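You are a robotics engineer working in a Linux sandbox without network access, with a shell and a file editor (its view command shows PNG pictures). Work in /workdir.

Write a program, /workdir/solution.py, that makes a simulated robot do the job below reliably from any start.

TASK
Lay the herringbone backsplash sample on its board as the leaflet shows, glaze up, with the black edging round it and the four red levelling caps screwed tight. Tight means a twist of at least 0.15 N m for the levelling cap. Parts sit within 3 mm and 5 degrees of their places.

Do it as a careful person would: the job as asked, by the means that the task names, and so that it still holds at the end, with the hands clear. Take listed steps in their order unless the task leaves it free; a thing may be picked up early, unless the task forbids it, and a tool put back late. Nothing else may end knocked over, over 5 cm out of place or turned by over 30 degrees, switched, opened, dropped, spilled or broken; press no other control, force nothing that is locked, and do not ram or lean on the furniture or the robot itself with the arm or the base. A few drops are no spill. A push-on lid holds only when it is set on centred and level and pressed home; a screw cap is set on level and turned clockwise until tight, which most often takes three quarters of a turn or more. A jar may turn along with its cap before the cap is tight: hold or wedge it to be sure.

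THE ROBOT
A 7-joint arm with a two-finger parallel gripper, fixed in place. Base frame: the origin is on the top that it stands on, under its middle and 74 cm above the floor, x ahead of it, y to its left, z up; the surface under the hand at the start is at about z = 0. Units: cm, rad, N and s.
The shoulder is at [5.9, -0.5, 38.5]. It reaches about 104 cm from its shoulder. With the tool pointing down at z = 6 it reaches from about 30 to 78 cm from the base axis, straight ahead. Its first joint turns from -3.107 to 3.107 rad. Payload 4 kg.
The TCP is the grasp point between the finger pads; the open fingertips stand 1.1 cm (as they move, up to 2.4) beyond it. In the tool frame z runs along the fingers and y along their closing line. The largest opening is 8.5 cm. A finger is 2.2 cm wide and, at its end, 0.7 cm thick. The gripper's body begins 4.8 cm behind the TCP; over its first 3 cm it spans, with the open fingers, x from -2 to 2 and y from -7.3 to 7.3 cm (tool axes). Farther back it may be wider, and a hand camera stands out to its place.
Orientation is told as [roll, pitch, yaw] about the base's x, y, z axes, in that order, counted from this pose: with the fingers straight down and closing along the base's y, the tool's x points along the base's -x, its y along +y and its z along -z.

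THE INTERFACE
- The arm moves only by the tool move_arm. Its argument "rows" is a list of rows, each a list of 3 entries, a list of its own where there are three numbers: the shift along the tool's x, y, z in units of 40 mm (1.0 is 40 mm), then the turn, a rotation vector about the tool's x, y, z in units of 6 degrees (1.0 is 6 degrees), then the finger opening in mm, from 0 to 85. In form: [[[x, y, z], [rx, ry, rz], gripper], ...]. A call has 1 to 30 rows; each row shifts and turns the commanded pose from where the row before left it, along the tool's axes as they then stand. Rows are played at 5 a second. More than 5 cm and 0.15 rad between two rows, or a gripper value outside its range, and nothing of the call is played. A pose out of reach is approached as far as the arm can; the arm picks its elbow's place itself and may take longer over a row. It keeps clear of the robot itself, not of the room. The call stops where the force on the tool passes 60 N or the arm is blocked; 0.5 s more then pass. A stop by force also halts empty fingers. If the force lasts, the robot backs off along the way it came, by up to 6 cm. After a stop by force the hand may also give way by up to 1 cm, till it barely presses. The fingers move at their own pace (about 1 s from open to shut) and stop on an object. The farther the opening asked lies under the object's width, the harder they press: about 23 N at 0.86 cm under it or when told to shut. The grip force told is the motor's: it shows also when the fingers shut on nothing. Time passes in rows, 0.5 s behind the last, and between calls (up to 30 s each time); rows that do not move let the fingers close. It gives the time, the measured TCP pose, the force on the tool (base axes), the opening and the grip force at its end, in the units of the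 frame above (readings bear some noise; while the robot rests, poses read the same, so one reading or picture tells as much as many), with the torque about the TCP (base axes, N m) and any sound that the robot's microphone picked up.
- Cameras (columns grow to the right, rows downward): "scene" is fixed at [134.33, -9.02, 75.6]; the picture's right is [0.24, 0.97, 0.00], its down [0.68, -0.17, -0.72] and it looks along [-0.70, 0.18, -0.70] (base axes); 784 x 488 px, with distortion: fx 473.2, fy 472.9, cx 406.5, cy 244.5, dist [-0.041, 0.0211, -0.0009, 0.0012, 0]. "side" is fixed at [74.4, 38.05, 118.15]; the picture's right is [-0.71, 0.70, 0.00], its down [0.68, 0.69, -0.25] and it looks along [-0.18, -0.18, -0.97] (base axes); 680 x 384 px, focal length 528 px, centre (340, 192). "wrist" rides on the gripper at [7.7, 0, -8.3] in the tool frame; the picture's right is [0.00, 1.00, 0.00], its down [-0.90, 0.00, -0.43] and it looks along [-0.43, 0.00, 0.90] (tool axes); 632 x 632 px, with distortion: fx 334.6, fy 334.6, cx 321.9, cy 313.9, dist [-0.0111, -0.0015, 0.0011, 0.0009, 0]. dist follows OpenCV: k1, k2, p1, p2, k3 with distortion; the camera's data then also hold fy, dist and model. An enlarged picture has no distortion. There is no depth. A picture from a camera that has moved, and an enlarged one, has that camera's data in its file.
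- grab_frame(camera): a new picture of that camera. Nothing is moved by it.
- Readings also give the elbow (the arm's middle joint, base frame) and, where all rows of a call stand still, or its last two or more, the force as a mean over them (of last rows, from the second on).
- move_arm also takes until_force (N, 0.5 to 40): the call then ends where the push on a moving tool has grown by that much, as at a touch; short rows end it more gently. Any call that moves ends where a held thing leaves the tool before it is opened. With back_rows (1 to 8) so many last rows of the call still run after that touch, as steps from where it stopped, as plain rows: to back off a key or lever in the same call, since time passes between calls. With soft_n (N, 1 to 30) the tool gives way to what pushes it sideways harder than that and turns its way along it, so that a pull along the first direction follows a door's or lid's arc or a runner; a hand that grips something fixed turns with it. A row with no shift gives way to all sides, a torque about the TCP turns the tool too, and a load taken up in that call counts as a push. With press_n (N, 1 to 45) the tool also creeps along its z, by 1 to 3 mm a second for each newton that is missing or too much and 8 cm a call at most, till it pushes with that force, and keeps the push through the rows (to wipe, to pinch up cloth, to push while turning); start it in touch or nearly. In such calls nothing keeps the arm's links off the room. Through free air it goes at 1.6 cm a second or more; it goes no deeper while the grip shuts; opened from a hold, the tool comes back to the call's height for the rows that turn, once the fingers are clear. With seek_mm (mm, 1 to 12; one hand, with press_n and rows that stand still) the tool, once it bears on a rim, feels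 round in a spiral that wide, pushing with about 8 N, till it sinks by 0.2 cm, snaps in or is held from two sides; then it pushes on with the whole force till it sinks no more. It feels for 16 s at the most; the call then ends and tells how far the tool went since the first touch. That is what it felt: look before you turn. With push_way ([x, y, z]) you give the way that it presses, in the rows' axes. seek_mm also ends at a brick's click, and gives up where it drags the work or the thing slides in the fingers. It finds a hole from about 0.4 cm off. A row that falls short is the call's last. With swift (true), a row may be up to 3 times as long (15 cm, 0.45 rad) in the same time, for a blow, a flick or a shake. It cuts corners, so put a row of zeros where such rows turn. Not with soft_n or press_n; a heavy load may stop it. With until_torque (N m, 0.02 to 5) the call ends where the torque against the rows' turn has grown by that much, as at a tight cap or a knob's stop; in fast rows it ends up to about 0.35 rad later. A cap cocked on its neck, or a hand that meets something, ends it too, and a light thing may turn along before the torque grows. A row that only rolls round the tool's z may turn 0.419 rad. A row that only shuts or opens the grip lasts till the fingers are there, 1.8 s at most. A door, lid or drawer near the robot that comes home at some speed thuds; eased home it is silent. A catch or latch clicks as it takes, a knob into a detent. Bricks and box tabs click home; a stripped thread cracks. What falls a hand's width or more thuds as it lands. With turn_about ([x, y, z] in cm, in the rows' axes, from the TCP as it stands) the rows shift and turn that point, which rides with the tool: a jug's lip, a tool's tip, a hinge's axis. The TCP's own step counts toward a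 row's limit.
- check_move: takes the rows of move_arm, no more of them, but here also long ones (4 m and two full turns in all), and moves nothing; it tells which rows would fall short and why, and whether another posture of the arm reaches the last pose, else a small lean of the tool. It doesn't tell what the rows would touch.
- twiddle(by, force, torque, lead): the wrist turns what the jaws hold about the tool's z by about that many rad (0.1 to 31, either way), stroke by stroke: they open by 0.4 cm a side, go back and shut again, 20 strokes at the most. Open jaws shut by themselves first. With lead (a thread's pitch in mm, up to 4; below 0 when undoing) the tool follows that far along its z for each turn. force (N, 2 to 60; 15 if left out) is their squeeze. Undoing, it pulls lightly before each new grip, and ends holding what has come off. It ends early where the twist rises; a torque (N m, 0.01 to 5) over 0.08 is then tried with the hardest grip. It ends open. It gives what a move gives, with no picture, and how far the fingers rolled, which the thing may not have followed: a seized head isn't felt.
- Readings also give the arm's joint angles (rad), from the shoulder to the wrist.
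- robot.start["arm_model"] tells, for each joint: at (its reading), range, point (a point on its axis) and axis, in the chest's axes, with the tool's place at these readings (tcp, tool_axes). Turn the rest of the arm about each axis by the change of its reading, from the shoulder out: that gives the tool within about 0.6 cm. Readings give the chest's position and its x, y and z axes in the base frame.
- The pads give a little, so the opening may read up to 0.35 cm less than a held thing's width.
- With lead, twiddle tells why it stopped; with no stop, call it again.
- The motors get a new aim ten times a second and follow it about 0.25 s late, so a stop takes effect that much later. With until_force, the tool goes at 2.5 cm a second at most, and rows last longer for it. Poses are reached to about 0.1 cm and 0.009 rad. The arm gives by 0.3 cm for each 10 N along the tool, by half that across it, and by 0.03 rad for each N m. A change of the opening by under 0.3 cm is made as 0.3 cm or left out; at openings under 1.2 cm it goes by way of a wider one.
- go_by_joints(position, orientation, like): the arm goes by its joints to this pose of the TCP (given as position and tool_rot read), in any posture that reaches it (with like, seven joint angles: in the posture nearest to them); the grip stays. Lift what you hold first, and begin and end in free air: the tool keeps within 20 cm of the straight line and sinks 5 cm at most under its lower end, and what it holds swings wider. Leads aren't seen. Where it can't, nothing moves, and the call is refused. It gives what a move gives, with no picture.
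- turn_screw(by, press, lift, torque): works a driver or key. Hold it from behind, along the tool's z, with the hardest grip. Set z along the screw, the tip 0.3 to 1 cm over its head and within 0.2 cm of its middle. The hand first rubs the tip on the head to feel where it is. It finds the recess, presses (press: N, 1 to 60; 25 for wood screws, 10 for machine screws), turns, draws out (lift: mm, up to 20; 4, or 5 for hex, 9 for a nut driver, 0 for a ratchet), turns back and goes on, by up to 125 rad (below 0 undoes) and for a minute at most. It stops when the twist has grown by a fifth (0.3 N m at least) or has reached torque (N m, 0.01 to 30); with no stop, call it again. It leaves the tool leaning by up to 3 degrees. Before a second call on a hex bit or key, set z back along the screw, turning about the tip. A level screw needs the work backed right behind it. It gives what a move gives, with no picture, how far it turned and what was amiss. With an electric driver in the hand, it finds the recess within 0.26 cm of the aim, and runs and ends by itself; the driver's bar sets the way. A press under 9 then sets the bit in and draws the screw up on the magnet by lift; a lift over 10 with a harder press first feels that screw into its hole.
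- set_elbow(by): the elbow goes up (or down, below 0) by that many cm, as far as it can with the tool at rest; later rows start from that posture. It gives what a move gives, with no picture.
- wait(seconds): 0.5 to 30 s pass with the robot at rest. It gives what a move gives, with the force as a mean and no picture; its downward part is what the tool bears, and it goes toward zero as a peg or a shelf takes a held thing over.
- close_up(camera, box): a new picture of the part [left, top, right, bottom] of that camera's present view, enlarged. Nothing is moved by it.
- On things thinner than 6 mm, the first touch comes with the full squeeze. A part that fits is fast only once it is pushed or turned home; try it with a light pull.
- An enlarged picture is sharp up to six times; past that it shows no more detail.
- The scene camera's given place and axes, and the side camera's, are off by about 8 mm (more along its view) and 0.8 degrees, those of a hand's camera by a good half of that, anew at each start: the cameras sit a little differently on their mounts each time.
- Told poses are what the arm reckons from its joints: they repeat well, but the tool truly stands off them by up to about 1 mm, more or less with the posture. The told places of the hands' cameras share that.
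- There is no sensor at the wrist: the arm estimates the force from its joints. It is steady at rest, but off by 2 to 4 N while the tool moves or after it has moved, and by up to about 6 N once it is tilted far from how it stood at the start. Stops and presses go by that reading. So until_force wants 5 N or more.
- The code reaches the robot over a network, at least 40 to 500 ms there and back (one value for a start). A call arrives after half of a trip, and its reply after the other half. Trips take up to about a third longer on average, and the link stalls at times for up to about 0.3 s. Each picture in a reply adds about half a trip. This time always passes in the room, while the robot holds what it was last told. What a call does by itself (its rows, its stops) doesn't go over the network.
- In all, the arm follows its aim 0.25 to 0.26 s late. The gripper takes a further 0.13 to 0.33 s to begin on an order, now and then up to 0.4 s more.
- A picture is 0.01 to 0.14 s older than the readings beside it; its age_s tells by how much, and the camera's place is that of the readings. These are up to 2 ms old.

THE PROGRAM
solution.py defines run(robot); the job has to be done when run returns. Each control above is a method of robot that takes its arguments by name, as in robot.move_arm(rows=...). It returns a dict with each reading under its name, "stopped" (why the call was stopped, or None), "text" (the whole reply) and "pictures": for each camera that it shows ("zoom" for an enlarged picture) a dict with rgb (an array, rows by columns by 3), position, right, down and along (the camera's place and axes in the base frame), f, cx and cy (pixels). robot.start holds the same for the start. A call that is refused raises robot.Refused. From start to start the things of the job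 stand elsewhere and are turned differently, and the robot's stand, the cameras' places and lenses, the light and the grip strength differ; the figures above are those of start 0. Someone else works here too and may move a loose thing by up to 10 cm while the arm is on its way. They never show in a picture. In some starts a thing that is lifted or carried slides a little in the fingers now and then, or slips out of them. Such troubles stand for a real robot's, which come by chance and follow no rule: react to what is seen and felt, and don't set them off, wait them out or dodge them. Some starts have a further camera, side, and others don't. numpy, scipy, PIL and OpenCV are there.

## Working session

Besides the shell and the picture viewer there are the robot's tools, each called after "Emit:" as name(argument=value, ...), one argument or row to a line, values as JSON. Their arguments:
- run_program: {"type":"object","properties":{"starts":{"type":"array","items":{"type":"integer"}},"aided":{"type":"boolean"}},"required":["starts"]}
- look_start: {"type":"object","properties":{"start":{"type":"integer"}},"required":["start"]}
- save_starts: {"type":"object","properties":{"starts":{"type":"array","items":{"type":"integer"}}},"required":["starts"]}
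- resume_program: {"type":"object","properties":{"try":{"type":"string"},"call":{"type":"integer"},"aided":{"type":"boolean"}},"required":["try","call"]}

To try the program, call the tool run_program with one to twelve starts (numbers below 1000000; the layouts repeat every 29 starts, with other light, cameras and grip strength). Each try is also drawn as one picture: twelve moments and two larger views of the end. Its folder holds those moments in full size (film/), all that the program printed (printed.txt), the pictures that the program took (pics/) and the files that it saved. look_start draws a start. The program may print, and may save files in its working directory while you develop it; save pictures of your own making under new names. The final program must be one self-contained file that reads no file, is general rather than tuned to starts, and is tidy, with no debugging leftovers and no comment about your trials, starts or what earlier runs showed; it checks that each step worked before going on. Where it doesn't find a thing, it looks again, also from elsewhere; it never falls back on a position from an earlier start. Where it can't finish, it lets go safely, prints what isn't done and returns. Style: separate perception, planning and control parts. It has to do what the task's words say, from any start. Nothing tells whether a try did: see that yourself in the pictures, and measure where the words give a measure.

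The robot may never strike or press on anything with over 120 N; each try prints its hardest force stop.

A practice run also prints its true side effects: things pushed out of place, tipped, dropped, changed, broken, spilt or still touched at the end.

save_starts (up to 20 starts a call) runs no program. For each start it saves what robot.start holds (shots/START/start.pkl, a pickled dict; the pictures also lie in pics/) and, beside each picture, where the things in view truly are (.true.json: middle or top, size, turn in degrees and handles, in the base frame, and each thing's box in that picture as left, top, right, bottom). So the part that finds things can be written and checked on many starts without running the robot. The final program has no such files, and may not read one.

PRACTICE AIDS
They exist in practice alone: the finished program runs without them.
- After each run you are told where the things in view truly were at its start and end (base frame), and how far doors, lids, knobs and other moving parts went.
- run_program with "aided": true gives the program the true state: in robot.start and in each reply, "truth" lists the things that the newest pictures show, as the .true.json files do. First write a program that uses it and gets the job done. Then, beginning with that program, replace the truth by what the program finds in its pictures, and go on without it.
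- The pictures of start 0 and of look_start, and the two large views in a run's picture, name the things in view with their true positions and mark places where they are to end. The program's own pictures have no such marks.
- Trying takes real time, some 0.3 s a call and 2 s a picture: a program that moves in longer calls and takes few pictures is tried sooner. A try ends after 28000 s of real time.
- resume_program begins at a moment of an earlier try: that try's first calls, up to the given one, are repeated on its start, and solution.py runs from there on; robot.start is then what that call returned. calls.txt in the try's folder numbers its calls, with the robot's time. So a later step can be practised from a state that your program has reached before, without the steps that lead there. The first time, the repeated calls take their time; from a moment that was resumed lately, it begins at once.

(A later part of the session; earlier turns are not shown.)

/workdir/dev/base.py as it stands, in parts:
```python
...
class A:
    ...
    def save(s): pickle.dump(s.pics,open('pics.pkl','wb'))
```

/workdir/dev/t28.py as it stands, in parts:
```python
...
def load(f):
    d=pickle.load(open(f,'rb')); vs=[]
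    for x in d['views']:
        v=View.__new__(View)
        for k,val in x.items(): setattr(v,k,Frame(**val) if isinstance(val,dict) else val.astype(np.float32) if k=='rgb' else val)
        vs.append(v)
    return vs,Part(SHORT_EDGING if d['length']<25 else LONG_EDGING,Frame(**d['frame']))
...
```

```bash
cd /workdir && cat src/e_job.py
```

```text
# ======================================================================================================
# The job
# ======================================================================================================

SURVEY_HEIGHT = 42.0
SURVEY = ((-65, 38, 0.2), (-40, 50, 0.5), (-20, 38, 0.2), (0, 50, 0.5), (15, 38, 0.2), (35, 50, 0.5),
          (50, 38, 0.2), (65, 50, 0.5), (75, 38, 0.2))  # azimuth in degrees, radius, pitch
OVERVIEW_DISTANCE = 30.0
ATTEMPTS = 24  # for one place; a look and a move count one each
SEATED = (-0.3, 0.18)  # how far the top of a part that sits in its place may be felt below or above its height


class Job:
    """Does the leaflet's steps: for each part it looks, plans, acts and checks."""

    def __init__(self, robot):
        self.arm, self.linkage = Arm(robot), Linkage(robot.start)
        self.scene = self.planner = None
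        self.sweep_shifts = itertools.cycle((0, 8, 16))  # degrees, so that each sweep looks from elsewhere
        self.load = None  # the kind of the part in the hand, and its frame in the tool's
        self.rim_error = None  # from the board's frame to the one that its rim gives in the overview

    # ---------------------------------------------------------------------------------- getting about

    def lift(self):
        """Goes straight up till the fingers, and what they hold, are above all parts."""
        arm = self.arm
        lowest = min(lowest_finger(arm.aim, 0), lowest_finger(arm.aim, arm.width))
        if self.load:
            kind, frame = self.load
            lowest = heights(kind, arm.aim * frame).min()
        missing = self.scene.travel_height() - lowest
        if missing > 0.3:
            arm.move(raised(arm.aim, missing), stride=1.2)

    def travel(self, goal):
        self.lift()
        way = self.planner.route(self.arm.aim, goal, self.arm.width, self.load)
        if way is None:
            raise Hindered("no free way was found")
        self.arm.move(*way, stride=3.0 if self.load else 4.5)

    def high_pose(self, azimuth, radius, pitch):
        """A pose above all things, with the hand leaning outward."""
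        point = self.linkage.shoulder * [1, 1, 0] + radius * direction(azimuth) + SURVEY_HEIGHT * UP
        return hand_pose(point, azimuth, pitch)

    def straighten(self):
        """Goes up, and there takes the usual posture by the joints."""
        x, y, _, heading, pitch, _ = coordinates(self.arm.aim)
        azimuth = np.arctan2(y, x)
        pose = self.high_pose(np.clip(azimuth, -1.2, 1.2), 50, 0.5)
        with suppress(Hindered):
            self.travel(hand_pose(pose.origin, heading - azimuth + np.clip(azimuth, -1.2, 1.2), min(pitch, 0.5)))
        if self.arm.aim.origin[2] < SURVEY_HEIGHT - 8:
            self.arm.move(raised(self.arm.aim, SURVEY_HEIGHT - 8 - self.arm.aim.origin[2]))
        self.arm.swing(pose, self.linkage.posture(pose))

    def look(self):
        return self.arm.look().without(stand_corners(self.scene.leaflet))

    def look_at(self, point, distance, near):
        pose = self.planner.viewpoint(point, distance, near, self.arm.mount)
        if pose is None:
            raise Hindered("no viewpoint was found")
        if self.arm.is_contorted and not self.load:
            self.straighten()
        self.travel(pose)
        self.arm.raise_elbow()
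        if self.load:
            return self.without_load(self.look())
        self.arm.set_fingers(WIDEST)
        return self.look()

    def look_at_part(self, part, near, stretch=1.0):
        return self.look_at(part.frame(UP * part.kind.height), stretch * max(20, 1.2 * part.kind.length), near)

    def look_at_board(self, distance=OVERVIEW_DISTANCE, turn=0.0):
        middle = self.scene.board([*RIM_MIDDLE, 0])
        return self.look_at(middle, distance, hand_pose(middle, np.arctan2(middle[1], middle[0]) + turn))

    def without_load(self, view):
        kind, frame = self.load
        return view.without((view.tool * frame)(part_corners(kind, 0.5)))

    # ---------------------------------------------------------------------------------- finding things

    def sweep(self, shift):
        """Wrist views from high up, near and far in turn, all round the arm's front."""
        arm, views = self.arm, []
        poses = [self.high_pose(np.radians(degrees - shift), radius, pitch) for degrees, radius, pitch in SURVEY]
        if self.scene is None:
            arm.move(raised(arm.aim, SURVEY_HEIGHT - arm.aim.origin[2]))
        for pose in poses[::-1] if arm.aim.origin[1] > 0 else poses:
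            try:
                if self.scene:
                    self.travel(pose)
                    arm.set_fingers(WIDEST)
                else:
                    arm.swing(pose, self.linkage.posture(pose))
            except Hindered:
                continue
            views.append(arm.look())
        return views

    def survey(self):
        """Finds the board and the leaflet, calibrates the wrist camera on the board, and finds the parts."""
        views = []
        for _ in range(3):
            views += self.sweep(next(self.sweep_shifts))
            room = self.arm.look_from_room()
            board = find_board(views) or find_board([room])
            leaflet = board and find_leaflet([*views, room], board)
            if leaflet:
                break
        else:
            raise Hindered("the board and its leaflet were not found")
        self.scene = Scene(board, leaflet)
        self.planner = Planner(self.linkage, self.scene)
        self.calibrate(views)
        self.scene.leaflet = find_leaflet(views, self.scene.board) or leaflet
        self.take_stock(views)

    def calibrate(self, far_views):
        arm, scene = self.arm, self.scene
        for more in (0, 3, 6):
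            views = [self.look_at_board(distance + more, turn) for distance, turn in ((19, -1.3), (24, 1.3))]
            views.append(self.look_at_board())
            scene.board = find_board(views[2:]) or scene.board
            error, board, agreeing = calibrate(views + far_views, scene.board)
            if agreeing < 90:
                error, board, agreeing = calibrate(views, scene.board)
            if agreeing >= 50:
                arm.camera_error, scene.board = error, board
                for view in views + far_views:
                    view.camera = view.told.nudged(error)
                self.rim_error = board.inverse() * fit_board(views[2], board, 0.2).frame
                return
        raise Hindered("the spacers on the board could not be made out")

    def take_stock(self, views):
        scene = self.scene
        views = [view.without(stand_corners(scene.leaflet)) for view in views]
        strays = [replace(part, failures=0) for part in scene.loose if part.astray]
        found = [part for part in find_parts(views, scene.board)
                 if not any(stray.kind is part.kind and overlaps(stray, part) for stray in strays)]
        found = strays + sorted(found, key=lambda part: -part.score)
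        scene.loose = [part for index, part in enumerate(found)
                       if sum(other.kind is part.kind for other in found[:index]) < scene.wanted(part.kind)
                       or part.score > 1.7]
        scene.table = Table(views, scene.board, scene.leaflet, scene.loose)

    def search(self, kind, *spots):
        """Looks over the whole table anew; if a part still lacks, it may lie at one of the spots or on the board."""
        scene = self.scene
        self.take_stock(self.sweep(next(self.sweep_shifts)))
        for spot in (*spots, *scene.board([(-8, 1, BED), (8, 1, BED)])):
            if scene.lacks(kind):
                scene.loose.append(Part(kind, Frame.level(*spot), astray=True))
                self.trace(scene.loose[-1], self.arm.aim)

    def follow_board(self):
        """Measures the board anew, as it may have been shifted. Gives the view of it."""
        scene = self.scene
        for stretch in (1.0, 1.6, 1.0, 2.0, 1.0):
            view = self.look_at_board(stretch * OVERVIEW_DISTANCE)
            fit = fit_board(view, scene.board, 0.5)
            if fit.support > 0.7 and stretch == 1:
                scene.move_board(fit_board(view, fit.frame, 0.2).frame * self.rim_error.inverse())
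                return view
            scene.move_board(find_board([view], scene.board) or scene.board)
        raise Hindered("the board was lost from sight")

    def measure(self, part, near):
        """Measures a loose part from close by, and its neighbours. Tells whether it was found."""
        part.score, (_, _, _, heading, pitch, _) = 0.0, coordinates(near)
        for stretch, turn in ((1.0, 0), (1.2, 1.0), (1.8, -0.5)):
            self.update(self.look_at_part(part, hand_pose(near.origin, heading + turn, pitch), stretch))
            if part.score or part not in self.scene.loose:
                return part in self.scene.loose
        self.scene.loose.remove(part)
        return False

    def update(self, view):
        """Brings the parts on the table in line with a view."""
        scene = self.scene
        for part in [part for part in scene.loose if not part.astray]:
            fit = fit_resting(view, part.kind, part.frame, 1.0)
            fit = fit_resting(view, part.kind, fit.frame, 0.2)
            if (fit.sighted > 0.75 and fit.support > 0.55
                    and (part.kind.shape != "edging" or is_edging(view, part.kind, fit.frame))):
                part.frame, part.score = fit.frame, fit.support
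                if part.kind.colour == "white" and tile_colour(view, part.kind, part.frame) == "green":
                    part.kind = GREEN if part.kind is WHITE else GREEN_HALF
            elif fit.sighted > 0.9:
                part.score = 0.0
        shapes = {place.kind.shape for place in PLACES if scene.lacks(place.kind)}
        for part in find_parts([view], scene.board, sorted(shapes)):
            there = [known for known in scene.loose if overlaps(part, known)]
            if not any(known.score for known in there):
                scene.loose = [known for known in scene.loose if known not in there] + [part]

    def trace(self, part, near):
        """Looks from two sides for a part that has gone astray. Tells whether it was found."""
        scene, heading = self.scene, coordinates(near)[3]
        known = [other for other in (*scene.loose, *scene.laid.values()) if other is not part]
        for stretch, turns in ((1.2, (0, 1.2)), (1.6, (-1.2, 0.6))):
            views = [self.look_at_part(part, hand_pose(near.origin, heading + turn), stretch) for turn in turns]
            frame = find_stray(views, part.kind, part.frame.origin, known, scene.board)
            if frame:
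                part.frame = settled(part.kind, frame)
                on_table = part.frame.origin[2] == 0
                if part.kind.shape == "edging":
                    part.roll = self.measure_roll(part) if on_table else None
                if on_table and not part.is_toppled:
                    part.astray = False
                    self.update(views[-1])
                return part in scene.loose
        scene.loose.remove(part)
        return False

    def measure_roll(self, edging):
        """Looks along an edging at each of its ends."""
        views, half = [], edging.kind.length / 2
        for sign, turn in ((-1, 0), (1, np.pi)):
            inward = edging.frame([sign * (half - 9), 0, 0])
            self.look_at(inward, 19, hand_pose(inward, edging.frame.angle + turn))
            views.append(self.arm.look_closely(edging.frame([sign * half, 0, 1])))
        return edging_roll(views, edging)

    # ------------------------------------------------------------------------------------ moving parts

    def slide(self, move):
        """Drags a tile over the table with the fingertips on its glaze."""
        arm, first = self.arm, move.track[0]
        self.travel(raised(first, self.scene.travel_height() - move.part.kind.height))
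        arm.set_fingers(move.opening)
        if not arm.feel(raised(first, -1.5)) or abs(arm.pose.origin[2] - first.origin[2]) > 0.6:
            raise Hindered("the fingers did not come down on the tile")
        sag = arm.aim.origin[2] - first.origin[2]
        move.part.frame = move.goal
        arm.drag(*(raised(pose, sag) for pose in move.track[1:]))

    def pick(self, move):
        arm, part, pose = self.arm, move.part, move.first_pose
        self.travel(self.scene.above(pose, part))
        arm.set_fingers(move.opening)
        arm.feel(pose)
        if arm.pose.origin[2] > pose.origin[2] + 0.2:
            raise Hindered("the fingers met something beside the part")
        along, _, deeper = pose.local(arm.aim.origin)
        if self.scene.is_on_stud(part):
            arm.unscrew(part)
        else:
            arm.grip(part)
        rolled = feels_rolled(part, move.hold, arm.width)
        if rolled or not arm.holds(part):
            part.astray |= rolled
            arm.set_fingers(move.opening)
            raise Hindered("the part did not lie between the fingers as it should")
        self.scene.loose.remove(part)
        self.load = part.kind, squared(move.hold).nudged([along, 0, deeper, 0, 0, 0]).inverse()

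    def carry(self, move):
        """Takes a part to its goal. If that fails, the part is put back, or noted where it fell."""
        self.pick(move)
        try:
            self.hover(move)
            self.set_down(move)
        except TROUBLES:
            self.put_back(move.part)
            raise
        part = Part(move.part.kind, move.goal, astray=move.part.astray and not move.place)
        if move.place:
            self.check(part, move.place)
        else:
            self.scene.loose.append(part)

    def over_goal(self, move, underside):
        """The tool's pose with the held part's underside that high over its goal, and a little off the studs."""
        pose = move.goal * self.load[1].inverse()
        dodge = self.scene.board.axes @ away_from_studs(move.place) if move.place else np.zeros(3)
        rise = underside - heights(move.part.kind, move.goal).min()
        return Frame(pose.axes, pose.origin + 0.3 * dodge + rise * UP)

    def hover(self, move):
        """Brings the part over its goal, and sees how it lies in the hand and whether the board is still there."""
        scene, kind = self.scene, move.part.kind
        for looked_for_board in (False, True):
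            self.travel(self.over_goal(move, scene.travel_height()))
            if not self.arm.holds(move.part):
                raise Hindered("the part slipped out")
            if not move.place:
                return
            view = self.look()
            if kind.shape != "edging":
                self.load = kind, view.tool.inverse() * fit_held(view, kind, view.tool * self.load[1])
            if looked_for_board or board_is_at(self.without_load(view), scene.board):
                return
            goal_on_board = scene.board.inverse() * move.goal
            self.follow_board()
            move.goal = scene.board * goal_on_board

    def set_down(self, move):
        arm, kind = self.arm, move.part.kind
        pose = release_pose(move, self.load[1].inverse())
        arm.move(self.over_goal(move, self.scene.travel_height() - 0.3))
        if not move.place:
            arm.feel(raised(pose, 0.5), raised(pose, -0.25 if is_askew(move.hold) else 0.05), stride=0.35)
        elif kind is CAP:
            arm.feel(pose, stride=0.25)
            if arm.holds(move.part) and arm.pose.origin[2] > pose.origin[2] + 1.1:
                arm.seek()
        else:
            arm.feel(self.over_goal(move, 3.5), raised(pose, 0.6), pose, stride=0.35)
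        if not arm.holds(move.part):
            raise Hindered("the part slipped out")
        if arm.pose.origin[2] > pose.origin[2] + (1.1 if kind is CAP else 0.7):
            raise Hindered("the part met something above its goal")
        self.load = None
        if move.place and kind is CAP:
            if not arm.screw_tight():
                raise Hindered("the cap did not come tight")
        elif is_askew(move.hold):  # the lower finger draws back from under the edging's raised side
            arm.set_fingers(arm.width + 0.5)
            arm.move(Frame.level(*arm.aim.axes[:2, 2] * -2.5, 0.3) * arm.aim, stride=0.4)
        else:
            arm.set_fingers(move.part.grip_width + (1.4 if kind is CAP else 0.8))

    def put_back(self, part):
        """Sets a held part down where it came from, or else right here; it has to be looked for afterward."""
        arm = self.arm
        frame = self.load[1] if self.load else part.frame
        if self.load and arm.holds(part):
            pose = part.frame * frame.inverse()
            with suppress(Hindered):
                self.travel(self.scene.above(pose, part))
            arm.feel(raised(arm.aim, pose.origin[2] - arm.aim.origin[2]))
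        x, y, _ = (arm.pose * frame).origin if self.load else arm.pose.origin
        self.load = None
        self.scene.loose.append(Part(part.kind, Frame.level(x, y, BED), astray=True))
        arm.set_fingers(max(arm.width, part.grip_width) + 0.8)

    # ---------------------------------------------------------------------------------------- checking

    def touch(self, part, place, along=0.0):
        """Sets the fingertips on a part. Gives how far its top stands above where it should be."""
        arm, opening = self.arm, 2.4 if part.kind.shape == "tile" else 0.0
        top = place_frame(self.scene.board, place).origin[2] + part.kind.height
        point = part.frame([along * part.kind.length, 0, 0]) * [1, 1, 0] + top * UP
        pose = self.planner.touching(point, part.frame.angle, opening, arm.aim)
        if pose is None:
            raise Hindered("the part could not be touched")
        self.travel(raised(pose, max(self.scene.travel_height(), top + 1.5) - top))
        arm.set_fingers(opening)
        arm.feel(raised(pose, 1.0), raised(pose, -0.7), stride=0.3)
        return arm.pose.origin[2] - pose.origin[2]

    def check(self, part, place):
        """Feels whether a part sits in its place. An edging that rests on the rim is nudged into its slot."""
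        scene, high = self.scene, None
        scene.laid[place] = part
        try:
            for nudges_left in (3, 2, 1, 0):
                spots = (-0.33, 0.33) if part.kind.shape == "edging" else (0.0,)
                rises = [self.touch(part, place, along) for along in spots]
                if SEATED[0] < min(rises) and max(rises) < SEATED[1]:
                    return
                if part.kind.shape != "edging" or min(rises) < SEATED[0] or max(rises) > 1.8 or not nudges_left:
                    raise Hindered("the part does not sit in its place")
                high = spots[np.argmax([rise - 0.1 * (spot == high) for spot, rise in zip(spots, rises)])]
                steps = edging_nudges(-np.sign(high) * part.frame.axes[:, 0], towards(scene.board, part.frame))
                self.nudge(part, place, steps, high)
        except Hindered:
            scene.loose.append(replace(scene.laid.pop(place), astray=True))
            raise

    def nudge(self, part, place, steps, along=0.0):
        """Presses on a part and drags it step by step till it sinks into its place."""
        arm, rise = self.arm, self.touch(part, place, along)
        level = arm.pose.origin[2] - rise
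        for step in steps if rise > SEATED[1] else ():
            arm.drag(step * arm.aim)
            if arm.pose.origin[2] < level + SEATED[1]:
                break
        self.follow_board()

    def inspect(self):
        """Looks over the laid parts; one that is in doubt is looked at closely, and taken up again if it is amiss."""
        scene, view = self.scene, self.follow_board()
        clamped = any(place.kind is CAP for place in scene.laid)
        for place, part in list(scene.laid.items()):
            if clamped and part.kind.shape == "tile":
                continue
            if not is_in_place(view, part) and not is_in_place(self.look_at_part(part, self.arm.aim), part):
                with suppress(Hindered):
                    self.check(part, place)

    # --------------------------------------------------------------------------------------- the steps

    def act(self, move):
        if move.track:
            self.slide(move)
        elif move.nudges:
            self.nudge(move.part, move.place, move.nudges)
            self.scene.loose.remove(move.part)
            self.check(Part(move.part.kind, place_frame(self.scene.board, move.place)), move.place)
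        else:
            self.carry(move)

    def attempt(self, move):
        """Acts, and keeps count of failures: a part that resists twice may not lie as it seems to."""
        try:
            self.act(move)
            move.part.failures = 0
        except Hindered:
            move.part.failures += 1
            move.part.astray |= move.part.failures > 1
            raise

    def lay(self, place):
        """Brings a part to the place. Each part is measured right before it is moved."""
        scene, measured, trouble = self.scene, [], "too many attempts were needed"
        for _ in range(ATTEMPTS):
            try:
                stray = next((part for part in scene.loose if part.astray and part not in measured), None)
                move = None if stray else self.planner.next_move(place)
                if stray:
                    if self.trace(stray, self.arm.aim):
                        measured.append(stray)
                    else:
                        self.search(stray.kind, stray.frame.origin)
                elif move is None:
                    measured, trouble = [], "no part was found that could be brought there"
                    self.search(place.kind)
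                elif move.part not in measured:
                    measured += [move.part] * self.measure(move.part, move.first_pose)
                else:
                    measured = []
                    self.attempt(move)
            except TROUBLES as hindrance:
                trouble = str(hindrance)
            if place in scene.laid:
                return
        raise Hindered(f"{place}: {trouble}")

    def work(self):
        """Lays the parts step by step, and looks the board over after each step and after each cap."""
        stages = [*LEAFLET_STEPS[:-1], *((place,) for place in LEAFLET_STEPS[-1])]
        for count in range(1, len(stages) + 1):
            due = list(itertools.chain(*stages[:count]))
            for _ in range(3):
                for place in due:
                    if place not in self.scene.laid:
                        self.lay(place)
                self.inspect()
                if all(place in self.scene.laid for place in due):
                    break
            else:
                raise Hindered("the parts did not stay in their places")

    def withdraw(self):
        """Takes the open hand up and away from the work."""
        if self.scene:
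            with suppress(*TROUBLES):
                self.arm.set_fingers(self.arm.width + 0.8)
                self.lift()
                self.look_at_board()

    def undone(self):
        return [place for place in PLACES if self.scene is None or place not in self.scene.laid]


def run(robot):
    job = Job(robot)
    try:
        job.survey()
        job.work()
    except TROUBLES as trouble:
        print(f"Stopped: {trouble}")
    job.withdraw()
    for place in job.undone():
        print(f"Not done: {place}")
```

```bash
cd /workdir && cat src/d_control.py; cat dev/stub_release.py; cat dev/build.py; ls runs
```

```text
# ======================================================================================================
# Control
# ======================================================================================================

TOUCH = 6.0
PRESS = 7.0
PROOF_TWIST = CAP_TIGHT + 0.05
FINAL_TWIST = 3 * CAP_TIGHT


class Hindered(Exception):
    """A step did not go as planned; the message tells how."""


TROUBLES = (Hindered, ValueError, cv2.error)  # the latter two come from fits to pictures that show too little


class Arm:
    """The robot's arm, hand and cameras.

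    Rows count from the commanded pose, so `aim` keeps track of it. Each wrist picture sets it afresh,
    which makes the moves that follow relative to what that picture shows.
    """
    UNTURNED = np.diag([-1.0, 1.0, -1.0])

    def __init__(self, robot):
        self.robot, self.reading = robot, robot.start
        self.opening = WIDEST
        self.camera_error = np.zeros(6)
        self.mount, self.offset, self._mountings = None, np.zeros(3), []
        self._learn_mount(View(robot.start["pictures"]["wrist"]))
        self.aim = self.pose

    @property
    def pose(self):
        axes = Rotation.from_euler("xyz", self.reading["tool_rot"]).as_matrix() @ self.UNTURNED
        return Frame(axes, self.reading["position"] + self.offset)

    @property
    def width(self):
        return self.reading["gripper_width"]

    @property
    def is_contorted(self):
        """Whether the elbow has sunk, or the wrist is wound up, straight or bent the other way round."""
        _, _, elbow, _, forearm, wrist, hand = self.reading["joint angles"]
        return wrist < 0.1 or abs(forearm) > 1.6 or abs(elbow) > 1.4 or abs(hand) > 3.0

    def is_at_aim(self, distance, turn):
        miss = self.aim.inverse() * self.pose
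        return np.linalg.norm(miss.origin) < distance and Rotation.from_matrix(miss.axes).magnitude() < turn

    def _do(self, control, **arguments):
        try:
            reply = getattr(self.robot, control)(**arguments)
        except self.robot.Refused as refusal:
            raise Hindered(f"{control} was refused: {refusal}") from None
        if "position" in reply:
            self.reading = reply
        return reply

    def _learn_mount(self, view):
        """The told camera's place on the tool, and the offset between the told places of the two."""
        self._mountings.append((self.pose.axes, view.told.axes, view.told.origin - self.reading["position"]))
        tools, cameras, shifts = (np.array(column) for column in zip(*self._mountings))
        matrix = np.vstack([np.hstack([tool, np.eye(3)[:, :2]]) for tool in tools] + [0.3 * np.eye(5)[3:]])
        solution = np.linalg.lstsq(matrix, np.append(shifts, [0, 0]), rcond=None)[0]
        turn = Rotation.from_matrix(tools.transpose(0, 2, 1) @ cameras).mean()
        self.mount, self.offset = Frame(turn.as_matrix(), solution[:3]), np.append(solution[3:], 0)

    def look(self):
        """A wrist picture with the hand masked out."""
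        view = View(self._do("grab_frame", camera="wrist")["pictures"]["wrist"])
        self._learn_mount(view)
        view.camera = view.told.nudged(self.camera_error)
        self.aim = view.tool = view.told * self.mount.inverse()
        return view.without(*map(view.tool, hand_solids(self.width)))

    def look_closely(self, point):
        """A wrist picture of the surroundings of a point, enlarged."""
        view = self.look()
        pixel, depth = view.project(point)
        half = 2.6 * view.focal[0] / max(depth, 8)
        middle = np.clip(pixel, half, np.array(view.open.shape[::-1]) - half)
        box = np.concatenate([middle - half, middle + half]).astype(int).tolist()
        enlarged = View(self._do("close_up", camera="wrist", box=box)["pictures"]["zoom"])
        enlarged.camera = view.camera * view.told.inverse() * enlarged.told
        return enlarged

    def look_from_room(self):
        return View(self._do("grab_frame", camera="scene")["pictures"]["scene"])

    def _play(self, poses, stride, turn, **options):
        """Goes through the poses on straight ways. Gives the reason if it was stopped."""
        stops = [coordinates(pose) for pose in (self.aim, *poses)]
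        way = np.vstack([stops[0], *(between(a, b, stride, turn)[1:] for a, b in zip(stops, stops[1:]))])
        frames = [hand_pose(row[:3], *row[3:]) for row in way]
        steps = [before.inverse() * after for before, after in zip(frames, frames[1:])]
        rows = [[(step.origin / 4).tolist(), (Rotation.from_matrix(step.axes).as_rotvec() / np.radians(6)).tolist(),
                 self.opening * 10] for step in steps]
        for first in range(0, len(rows), 30):
            stopped = self._do("move_arm", rows=rows[first:first + 30], **options)["stopped"]
            if stopped:
                self.aim = self.pose
                return stopped
        self.aim = poses[-1]
        return None

    def move(self, *poses, stride=4.0):
        """Moves through free air."""
        stopped = self._play(poses, stride, 0.13)
        if not self.is_at_aim(0.25, 0.03):
            self._do("wait", seconds=1.0)
        arrived = not stopped and self.is_at_aim(1.8, 0.1)
        if not self.is_at_aim(0.25, 0.03):
            self.aim = self.pose
        if not arrived:
            raise Hindered(f"a move was stopped: {stopped or 'it fell short'}")

    def feel(self, *poses, stride=0.5):
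        """Moves slowly and stops at a touch. Tells whether there was one."""
        return self._play(poses, stride, 0.05, until_force=TOUCH) is not None

    def drag(self, *poses, stride=0.8):
        """Moves while pressing downward on what the fingertips touch."""
        stopped = self._play(poses, stride, 0.04, press_n=PRESS, push_way=(-UP @ self.aim.axes).tolist())
        self.aim = self.pose
        if stopped:
            raise Hindered(f"a slide was stopped: {stopped}")

    def seek(self):
        """Feels round for the spot where the held part sinks."""
        self._do("move_arm", rows=[[[0, 0, 0], [0, 0, 0], self.opening * 10]] * 3, press_n=PRESS + 1, seek_mm=6)
        self.aim = self.pose

    def swing(self, pose, posture):
        """Goes to a pose by the joints, so that the arm takes up that posture."""
        turn = Rotation.from_matrix(pose.axes @ self.UNTURNED).as_euler("xyz")
        stopped = self._do("go_by_joints", position=(pose.origin - self.offset).tolist(), orientation=turn.tolist(),
                           like=posture)["stopped"]
        self.aim = self.pose
        if stopped:
            raise Hindered(f"a move was stopped: {stopped}")

    def raise_elbow(self):
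        if abs(self.reading["joint angles"][2]) > 0.4:
            self._do("set_elbow", by=20)
            self.aim = self.pose

    def set_fingers(self, opening):
        if abs(opening - self.opening) > 0.05:
            self.opening = float(np.clip(opening, 0, WIDEST))
            self._do("move_arm", rows=[[[0, 0, 0], [0, 0, 0], self.opening * 10]])

    def grip(self, part):
        self.set_fingers(part.grip_width - 1.5)

    def holds(self, part):
        return -0.45 < self.width - part.grip_width < 0.3

    def twist(self, angle, torque):
        """Turns the cap between the fingers, clockwise if the angle is above 0, and lets go.

        Gives how far the fingers turned before the twist rose to the torque, or None if it never did.
        """
        reply = self._do("twiddle", by=angle, torque=torque, lead=float(np.copysign(CAP_LEAD_MM, angle)))
        self.aim, self.opening = self.pose, self.width
        return abs(reply["fingers rolled"]) if "rose" in (reply["stopped"] or "") else None

    def unwind(self):
        """Turns the hand back from the end of its joint's range, where twisting leaves it."""
        step = self.reading["joint angles"][6] / 10 / np.radians(6)
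        self._do("move_arm", rows=[[[0, 0, 0], [0, 0, step], self.opening * 10]] * 10)
        self.aim = self.pose
        self.raise_elbow()

    def unscrew(self, cap):
        """Undoes the cap between the fingers, and draws it off its stud."""
        for _ in range(3):
            self.twist(-4 * np.pi, 2 * FINAL_TWIST)
            if self.holds(cap):
                self.grip(cap)
                self.feel(raised(self.aim, 1.5))
                break
        self.unwind()

    def screw_tight(self):
        """Runs the cap down, gives it a last firm turn, and tells whether it then stands the proof twist."""
        turned = None
        for _ in range(5):
            if self.twist(4 * np.pi, PROOF_TWIST) is not None:
                self.twist(0.8, FINAL_TWIST)
                turned = self.twist(1.0, PROOF_TWIST)
                if turned is not None and turned < 0.5:
                    break
        self.unwind()
        return turned is not None and turned < 0.5
import numpy as np
from PIL import Image
def snap(robot,name):
    r=robot.close_up(camera='wrist',box=[200,20,440,260]); a=np.asarray(r['pictures']['zoom']['rgb'],np.uint8)
    r=robot.close_up(camera='wrist',box=[200,330,440,570]); b=np.asarray(r['pictures']['zoom']['rgb'],np.uint8)
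    r=robot.grab_frame(camera='wrist'); c=np.asarray(r['pictures']['wrist']['rgb'],np.uint8)
    Image.fromarray(np.vstack([np.array(Image.fromarray(x).resize((420,420))) for x in (c,a,b)])).save(name+'.png')
def run(robot):
    print(robot.start['text'][:600])
    snap(robot,'s0')
    r=robot.move_arm(rows=[[[0,0,0],[0,0,0],22]]); print(r['position'],r['contact_force'],r['gripper_width'])
    snap(robot,'s1')
    r=robot.move_arm(rows=[[[0,0,-0.3],[0,0,0],22]]*2); print(r['position'],r['contact_force'],r['gripper_width'])
    snap(robot,'s2')
"""python3 dev/build.py [final] -> solution.py"""
import sys,glob
src='\n\n'.join(open(f).read().rstrip('\n')+'\n' for f in sorted(glob.glob('/workdir/src/*.py')))
if 'final' not in sys.argv:
    import os
    src+='\n\n'+open('/workdir/dev/shim.py').read()
open('/workdir/solution.py','w').write(src)
print(len(src.splitlines()),'lines')
003_start0
004_start0
005_start0
006_start0
007_start0
008_start0
009_start0
010_start107
010_start131
010_start25
010_start37
010_start49
010_start84
011_start0
012_start0
013_start0
014_start0
015_start1170
015_start1172
015_start1180
016_start1170
017_start2031
017_start2040
017_start2052
017_start2055
018_start2902
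018_start2903
018_start2904
018_start2905
018_start2906
018_start2907
019_start2908
019_start2909
019_start2910
019_start2911
019_start2912
019_start2933
020_start2908
021_start2908
022_start2908
023_start2913
023_start2914
023_start2915
023_start2916
023_start2917
023_start2918
023_start2919
023_start2920
024_start2917
025_start2917
026_start2917
027_start2917
028_start2914
029_start2914
030_start2914
031_start2914
032_start2914
033_start2908
034_start2908
035_start2921
035_start2922
035_start2923
035_start2924
035_start2925
036_start2900
036_start2901
036_start2926
036_start2927
036_start2928
037_start2901
```

```bash
cd /workdir; ls runs/037_start2901 runs/036_start2901 | head -40; cat runs/037_start2901/printed.txt; sed -n 385,410p runs/036_start2901/calls.txt | cut -c1-200; cat dev/shim.py; cat dev/extra_drop.py; python3 - <<'E'
import json,glob
f=sorted(glob.glob('/workdir/shots/*/pics/*scene.true.json'))[0]
d=json.load(open(f)); 
print(type(d))
L=d if isinstance(d,list) else d.get('things',d)
for t in L:
    if any(k in json.dumps(t) for k in ('edging','board')): print(t)
E
```

```text
runs/036_start2901:
calls.txt
film
film.png
pics
printed.txt
solution.py

runs/037_start2901:
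calls.txt
film
film.png
pics
printed.txt
s0.png
s1.png
s2.png
solution.py
time: 741.2
position: [66.81, 12.48, 5.1]
tool_rot: [-0.002, -0.009, -2.295]
contact_force: [0.4, 0.4, 2.5]
moment: [-0.07, 0.14, 0.02]
gripper_width: 1.4
gripper_force: 41.4
joint angles: [0.171, 1.14, -0.068, 1.126, 0.086, 0.887, 0.592]
elbow: [43.82, 5.99, 56.12]
joints allow a turn about the tool's z of: [4.189, -2.967]
chest position: [0.01, 0.01, 38.47]
chest axes: [[1.0, 0.0, 0.0], [0.0, 1.0, 0.0], [0.0, 0.0, 1.0]]
[66.81, 12.49, 5.13] [0.2, 0.5, 2.9] 2.2
[66.89, 12.46, 7.54] [-0.1, 0.9, -1.2] 2.2
385 715.1 s move_arm
386 718.8 s move_arm
387 720.5 s wait
388 723.4 s move_arm
389 723.7 s grab_frame
390 725.3 s move_arm
391 727.2 s move_arm
392 730.2 s move_arm
393 731.7 s move_arm
394 733.5 s move_arm
395 737.6 s move_arm
396 737.8 s grab_frame
397 738.9 s move_arm
398 741.2 s move_arm
399 742.5 s move_arm
400 743.6 s move_arm
401 744.7 s move_arm
402 746.3 s move_arm
403 749.0 s move_arm
404 750.1 s move_arm
405 751.6 s move_arm
406 754.4 s move_arm
407 755.6 s move_arm
408 759.2 s move_arm
409 760.9 s wait
410 763.0 s move_arm
# ---- dev shim
import time as _t, os as _os, pickle as _pk, sys as _sys
_log=open('log.txt','w'); _n=[0]; _depth=[0]; _truth=[None]
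def _f(v):
    if isinstance(v,Frame):
        if v.axes[2,2]<0:
            c=coordinates(v); return '<%.2f %.2f %.2f h%.2f p%.2f r%.2f>'%tuple(c)
        return '(%.2f %.2f %.2f|%.1f%s)'%(*v.origin,np.degrees(v.angle),' lean%.3f'%v.lean if v.lean>.002 else '')
    if isinstance(v,Part): return v.kind.name+_f(v.frame)+'*'*int(v.astray)
    if isinstance(v,Kind): return v.name
    if isinstance(v,Fit): return 'Fit%s s%.2f/%.2f'%(_f(v.frame),v.support,v.sighted)
    if isinstance(v,Move): return '%s %s hold%s o%.1f -> %s c%.1f'%('SLIDE' if v.track else 'NUDGE' if v.nudges else 'LAY' if v.place else 'SHIFT',_f(v.part),_f(v.hold),v.opening,_f(v.goal),v.cost)
    if isinstance(v,View): return 'view%s'%getattr(v,'n','')
    if isinstance(v,(float,np.floating)): return '%.3f'%v
    if isinstance(v,np.ndarray): return str(v.round(3).tolist()) if v.size<10 else 'arr'
    if isinstance(v,(list,tuple)): return '['+', '.join(map(_f,v))+']' if len(v)<8 else '[%d]'%len(v)
    if isinstance(v,(Job,Arm,Planner)): return ''
    return str(v)[:150]
def _say(*a): print(' '*_depth[0]+' '.join(a),file=_log,flush=True)
def _wrap(owner,name,args=True,enter=True,only=None):
    g=globals(); fn=g[name] if owner is None else getattr(owner,name)
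    def w(*a,**k):
        if only and _sys._getframe(1).f_code.co_name not in only: return fn(*a,**k)
        txt=name+' '+(' '.join(map(_f,a)) if args else '')
        if enter: _say('>',txt)
        _depth[0]+=1; t=_t.process_time()
        try: r=fn(*a,**k)
        except Hindered as e:
            _depth[0]-=1; _say('!',name,str(e)[:200]); raise
        except Exception as e:
            import traceback; _depth[0]-=1; _say('!',name,'EXC',repr(e)[:200]); print(traceback.format_exc(),file=_texts,flush=True); raise
        _depth[0]-=1; t=_t.process_time()-t
        if r is not None or not enter: _say('=',name if enter else txt,'->',_f(r),'[%.1fs]'%t if t>1 else '')
        return r
    if owner is None: g[name]=w
    else: setattr(owner,name,w)
_do0=Arm._do
def _do(self,control,**k):
    _n[0]+=1; r=_do0(self,control,**k)
    if 'truth' in r and r.get('pictures'):
        tr=r['truth']; tr=tr['things'] if isinstance(tr,dict) else tr
        near=[t for t in tr if np.linalg.norm(np.array(t['centre'][:2])-self.pose.origin[:2])<9]
        _say('  truth',*['%s %s y%s t%s;'%(t['name'],t['centre'],t['yaw'],t.get('tilt')) for t in near])
    if control=='close_up': _say('#%d zoom'%_n[0],str(k['box'])); return r
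    if control=='grab_frame': _say('#%d pic %s w%.2f'%(_n[0],k['camera'],self.width))
    else: _say('#%d'%_n[0],control[:5],'t%.0f'%r['time'],_f(self.pose),'F%s'%r['contact_force'],'M%.2f w%.2f'%(r['moment'][2],r['gripper_width']),'q3 %.2f q7 %.2f'%(r['joint angles'][2],r['joint angles'][6]),(r.get('stopped') or '')[:110],str(r.get('sound') or r.get('sounds') or ''))
    if control!='grab_frame' and (control!='move_arm' or r.get('stopped')): print('#%d'%_n[0],r['text'],file=_texts,flush=True)
    return r
Arm._do=_do; _texts=open('texts.txt','w')
_look0=Arm.look
def _look(self):
    v=_look0(self); v.n=_n[0]; return v
Arm.look=_look
for _m in [m for m in vars(Job) if m[0]!='_' and m not in ('travel','look_at','look_at_part','look','look_at_board','without_load','lift','over_goal','act','work','attempt','undone','high_pose')]: _wrap(Job,_m,args=_m not in ('take_stock','calibrate'))
_wrap(None,'fit_held',enter=False); _wrap(Planner,'next_move',args=False,enter=False); _wrap(Arm,'twist',enter=False)
for _m in ('find_board','find_leaflet','calibrate','find_stray','board_is_at'): _wrap(None,_m,args=False,enter=False)
_jobs=[m for m in vars(Job) if m!='update']+['board_is_at','is_in_place']
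_wrap(None,'is_in_place',enter=False)
for _m in ('fit_part','fit_board','fit_resting'): _wrap(None,_m,enter=False,only=_jobs)
_er=edging_roll
def edging_roll(views,part):
    _pk.dump(dict(views=[{k:(vars(x) if isinstance(x,Frame) else x.astype(np.uint8) if k=='rgb' else x) for k,x in vars(v).items()} for v in views],frame=vars(part.frame),length=part.kind.length),open('roll%d.pkl'%_n[0],'wb'))
    return _er(views,part)
_ts=Job.take_stock
def _take(self,views):
    _ts(self,views)
    for p in self.scene.loose: _say('   ',_f(p),'%.2f'%p.score)
    _pk.dump(dict(board=vars(self.scene.board),leaflet=vars(self.scene.leaflet),loose=[(p.kind.name,vars(p.frame)) for p in self.scene.loose],error=self.arm.camera_error,views=[v.n for v in views]),open('stock%d.pkl'%_n[0],'wb'))
Job.take_stock=_take
_up=Job.update
def _update(self,view):
    before={p:(p.kind,p.frame) for p in self.scene.loose}; _up(self,view)
    for p in self.scene.loose:
        if p not in before: _say('   new',_f(p),'%.2f'%p.score)
        elif np.linalg.norm(p.frame.origin-before[p][1].origin)>.3 or p.kind is not before[p][0]: _say('   moved',_f(before[p][1]),_f(p))
    for p in before:
        if p not in self.scene.loose: _say('   gone',_f(p))
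Job.update=_update
if _os.path.exists('/workdir/dev/extra.py'): exec(open('/workdir/dev/extra.py').read())
# dev only: resume harness with staged drops
import json as _js, glob as _gl, re as _re
_S=_js.load(open('/workdir/dev/scenario.json'))
_count=[0]
_hover0=Job.hover
def _drop(self):
    arm=self.arm; o=arm.opening
    arm.set_fingers(arm.width+1.5); arm.robot.wait(seconds=0.5); 
    _say('DROP at',_f(arm.pose))
    arm.move(raised(arm.aim,2.5)); arm.set_fingers(o)
    raise Hindered('staged drop')
def _hover(self,move):
    q=_S['faults'].get(str(PLACES.index(move.place))) if move.place else None
    f=q.pop(0) if q else None
    if f:
        arm=self.arm
        if f[0]=='lift': arm.move(raised(arm.aim,f[1]),stride=1.2); _drop(self)
        if f[0]=='way':
            self.lift(); goal=self.over_goal(move,self.scene.travel_height())
            a,b=coordinates(arm.aim),coordinates(goal); c=a+f[1]*(b-a)
            self.travel(hand_pose(c[:3]+np.array(f[2] if len(f)>2 else [0,0,0]),*c[3:])); _drop(self)
        if f[0]=='off':
            r=_hover0(self,move); move.goal=move.goal*Frame.level(*f[1]); return r
    return _hover0(self,move)
Job.hover=_hover
class _Proxy:
    def __init__(s,r,start): s._r=r; s.start=start
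    def __getattr__(s,k): return getattr(s._r,k)
def run(robot):
    base='/workdir/runs/'+_S['base']
    st=_pk.load(open(sorted(_gl.glob(base+'/stock*.pkl'))[0],'rb'))
    start=dict(_pk.load(open('/workdir/shots/%d/start.pkl'%(int(_S['base'].split('start')[1])%29),'rb')))
    model={k:start[k] for k in ('arm_model','chest axes','chest position')}
    r=robot.wait(seconds=0.5); g=robot.grab_frame(camera='wrist')
    start={**r,**model,'pictures':g['pictures']}
    job=Job(_Proxy(robot,start)); job.arm.camera_error=st['error']
    board=Frame(**st['board']); job.scene=Scene(board,Frame(**st['leaflet'])); job.planner=Planner(job.linkage,job.scene)
    for p in PLACES[:_S['laid']]: job.scene.laid[p]=Part(p.kind,place_frame(board,p))
    v=job.look_at_board(); job.rim_error=board.inverse()*fit_board(v,board,0.4).frame
    job.take_stock(job.sweep(0))
    for x,y,a in _S.get('strays',[]):
        job.scene.loose=[p for p in job.scene.loose if not(p.kind.shape=='edging' and np.linalg.norm(p.frame.origin[:2]-[x,y])<3)]+[Part(SHORT_EDGING,Frame.level(x,y,BED,np.radians(a)),astray=True)]
    try:
        for place in PLACES[_S['laid']:_S.get('upto',99)]:
            job.lay(place)
            if place.kind is CAP or place is PLACES[14]: job.inspect()
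    except TROUBLES as trouble:
        print(f"Stopped: {trouble}")
    job.withdraw()
    for place in job.undone():
        print(f"Not done: {place}")
_mr0=Job.measure_roll
def _mr(self,e):
    r=_mr0(self,e); q=_S.get('rolls')
    if q:
        v=q.pop(0)
        if v is not None: _say('FAKED roll',str(v)); return -r if v=='flip' else v
    return r
Job.measure_roll=_mr
if _S.get('snap'):
    _snap=[False]; _do1=Arm._do; _carry1=Job.carry
    def _do2(self,control,**k):
        r=_do1(self,control,**k)
        if _snap[0] and control=='move_arm':
            from PIL import Image
            Image.fromarray(np.asarray(self.robot.grab_frame(camera='wrist')['pictures']['wrist']['rgb'],np.uint8)).save('snap%03d.png'%_n[0])
        return r
    def _carry2(self,move):
        _snap[0]=is_askew(move.hold)
        try: return _carry1(self,move)
        finally: _snap[0]=False
    Arm._do=_do2; Job.carry=_carry2
if _S.get('attempts'): ATTEMPTS=_S['attempts']
<class 'dict'>
{'name': 'tile sample board', 'centre': [53.0, 16.8, 2.1], 'size': [32.2, 24.9, 4.2], 'yaw': 139.0, 'tilt': 0, 'foot_top_z': [0.0, 4.2], 'box': [350, 165, 502, 282]}
{'name': 'short black edging', 'centre': [29.6, 45.3, 0.8], 'size': [1.4, 21.5, 1.5], 'yaw': 132.0, 'tilt': 0, 'foot_top_z': [0.0, 1.5], 'box': [469, 136, 539, 165]}
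{'name': 'short black edging', 'centre': [25.4, 49.6, 0.8], 'size': [1.4, 21.5, 1.5], 'yaw': 135.0, 'tilt': 0, 'foot_top_z': [0.0, 1.5], 'box': [477, 128, 547, 154]}
{'name': 'long black edging', 'centre': [10.3, 44.3, 0.8], 'size': [1.4, 30.3, 1.5], 'yaw': -58.0, 'tilt': 0, 'foot_top_z': [0.0, 1.5], 'box': [440, 99, 518, 139]}
```

```bash
cd /workdir && grep -n "def is_in_place" -A32 src/b_perception.py; grep -n "def edging_roll" -A45 src/b_perception.py; grep -n "^def \|^class " src/b_perception.py
```

```text
629:def is_in_place(view, part):
630-    """Whether a laid part shows where it belongs."""
631-    if part.kind.shape == "edging":
632-        line = np.outer(np.linspace(-0.48, 0.48, 30) * part.kind.length, (1, 0, 0)) + UP * EDGING_SHOULDER
633-        colours, seen = view.sample(part.frame(line[:, None] + np.outer((-0.4, 0, 0.4), (0, 1, 0))))
634-        dark = colours.max(axis=2).min(axis=1) < 70
635-        return seen[:, 1].mean() > 0.3 and dark[seen[:, 1]].mean() > 0.85
636-    fit = fit_resting(view, part.kind, part.frame, 0.5)
637-    return fit.support > 0.5 and np.linalg.norm(fit.frame.origin - part.frame.origin) < 0.3
638-
639-
640-# --------------------------------------------------------------------------- board, leaflet and table
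641-
642-def find_board(views, former=None):
643-    """The board's frame from its wooden rim, or None. Its former frame, else the spacers, tell the way round.
644-
645-    Before the camera is calibrated, the board may seem to lie somewhat nearer or farther than it does.
646-    """
647-    best, nearnesses = None, (0,) if former else (0, -1.5, 1.5, -3, 3)
648-    for told, nearer in itertools.product(views, nearnesses):
649-        view = copy.copy(told)
650-        view.camera = told.camera.nudged([0, 0, nearer, 0, 0, 0])
651-        plan = Plan(view, RIM_TOP, 2)
652-        warmth = np.ascontiguousarray(plan.shades[..., 2] - plan.shades[..., 1], np.float32)
653-        warmth = cv2.morphologyEx(warmth, cv2.MORPH_TOPHAT, plan.disc(3))
654-        warmth = (np.clip(warmth / 0.25, 0, 1) * plan.seen).astype(np.float32)
655-        x, y = RIM_INSIDE + RIM_WIDTH / 2
656-        candidates = []
657-        for angle in np.radians(np.arange(0, 180, 3)):
658-            turned = plan.turned(warmth, angle)
659-            long = plan.mean(cv2.dilate(turned, np.ones((3, 1))), 2 * x, 0)
660-            short = plan.mean(cv2.dilate(turned, np.ones((1, 3))), 0, 2 * y)
661-            strips = [plan.shifted(long, 0, sign * y) for sign in (-1, 1)]
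605:def edging_roll(views, edging):
606-    """How far an edging has rolled, from views of its end at -x and of its end at +x; None if they don't tell."""
607-    scores = np.mean([list(end_matches(view, edging, sign)) for view, sign in zip(views, (-1, 1))], axis=0)
608-    return EDGING_ROLLS[np.argmax(scores)] if scores.max() > 0.4 else None
609-
610-
611-def fit_held(view, kind, expected):
612-    """The frame of a tile or cap between the fingers: as expected, unless it has clearly slid along them or tipped."""
613-    hold, eye = expected.inverse() * view.tool, expected.local(view.camera.origin)
614-    pivot = Frame.level(*hold([0, 0, fingertip(kind.grip_width) - 0.35]), hold.angle + np.pi)
615-    outline = cap_outline(eye) if kind is CAP else box_outline(kind, eye, held=True)
616-    pieces = [(pivot.local(points), normal @ pivot.axes) for points, normal in outline]
617-
618-    def fit(spread, searched):
619-        return fit_outline(view, pieces, kind.colour, expected * pivot, spread, searched)
620-
621-    best = replace(fit((0.2, 0.05, 0.15, 0.002, 0.015, 0.005), (0, 2)), frame=expected * pivot)
622-    for along in (1.5, 4.0):
623-        moved = fit((along, 0.1, 0.1, 0.02, 0.25 if kind.length > kind.width else 0.05, 0.02), (0, 4))
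624-        if moved.support > max(best.support + 0.15, 0.7):
625-            best = moved
626-    return best.frame * pivot.inverse()
627-
628-
629-def is_in_place(view, part):
630-    """Whether a laid part shows where it belongs."""
631-    if part.kind.shape == "edging":
632-        line = np.outer(np.linspace(-0.48, 0.48, 30) * part.kind.length, (1, 0, 0)) + UP * EDGING_SHOULDER
633-        colours, seen = view.sample(part.frame(line[:, None] + np.outer((-0.4, 0, 0.4), (0, 1, 0))))
634-        dark = colours.max(axis=2).min(axis=1) < 70
635-        return seen[:, 1].mean() > 0.3 and dark[seen[:, 1]].mean() > 0.85
636-    fit = fit_resting(view, part.kind, part.frame, 0.5)
637-    return fit.support > 0.5 and np.linalg.norm(fit.frame.origin - part.frame.origin) < 0.3
638-
639-
640-# --------------------------------------------------------------------------- board, leaflet and table
641-
642-def find_board(views, former=None):
643-    """The board's frame from its wooden rim, or None. Its former frame, else the spacers, tell the way round.
644-
645-    Before the camera is calibrated, the board may seem to lie somewhat nearer or farther than it does.
646-    """
647-    best, nearnesses = None, (0,) if former else (0, -1.5, 1.5, -3, 3)
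648-    for told, nearer in itertools.product(views, nearnesses):
649-        view = copy.copy(told)
650-        view.camera = told.camera.nudged([0, 0, nearer, 0, 0, 0])
5:class View:
54:def hand_solids(opening):
66:def shades(rgb):
72:class Plan:
114:def best_apart(candidates, length, width):
125:def edge_strength(colour, step):
140:def side_pieces(start, end, normal, count):
147:def box_outline(kind, eye, held=False):
164:def cap_outline(eye):
182:def rim_outline(eye):
195:class Fit:
201:def fit_outline(view, pieces, colour, frame, spread, searched=(0, 1, 5)):
254:def search_grid(strength, step, slopes, spread, searched):
268:def fit_part(view, kind, frame, spread, searched=(0, 1, 5)):
274:def fit_resting(view, kind, frame, slack):
280:def fit_board(view, board, slack):
285:def board_is_at(view, board):
294:def face_and_ground(view, kind, frame):
307:def is_grey(shade):
311:def is_red(shade):
315:def tile_colour(view, kind, frame):
327:def find_tiles(view, **region):
359:def is_edging(view, kind, frame, astray=False):
385:def find_edgings(view, **region):
411:def find_caps(view, **region):
429:def overlaps(one, other):
434:def find_parts(views, board, shapes=FINDERS):
440:def merge_sightings(sightings):
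458:def fit_in_space(views, kind, frame):
473:def find_stray(views, kind, near, known, board):
509:def is_propped(kind, frame, known, board):
517:def looks_same(view, one, other):
528:def settled(kind, frame):
536:def find_stray_cap(views, near, known, board):
582:def end_matches(view, edging, sign):
605:def edging_roll(views, edging):
611:def fit_held(view, kind, expected):
629:def is_in_place(view, part):
642:def find_board(views, former=None):
678:def spacer_pixels(view, board):
692:def calibrate(views, board):
727:def find_leaflet(views, board):
762:class Table:
```

```bash
cd /workdir && ls runs/036_start2901/pics | tail -30; python3 - <<'E'
from PIL import Image
ims=[Image.open(f'/workdir/runs/037_start2901/s{i}.png') for i in range(3)]
W=Image.new('RGB',(420*3,1260))
for i,m in enumerate(ims): W.paste(m,(420*i,0))
W.save('/workdir/dev/o.png')
E
```

```text
481_wrist.json
481_wrist.png
483_wrist.json
483_wrist.png
490_wrist.json
490_wrist.png
507_wrist.json
507_wrist.png
509_wrist.json
509_wrist.png
516_wrist.json
516_wrist.png
533_wrist.json
533_wrist.png
535_wrist.json
535_wrist.png
542_wrist.json
542_wrist.png
559_wrist.json
559_wrist.png
561_wrist.json
561_wrist.png
575_wrist.json
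575_wrist.png
582_wrist.json
582_wrist.png
599_wrist.json
599_wrist.png
602_wrist.json
602_wrist.png
```

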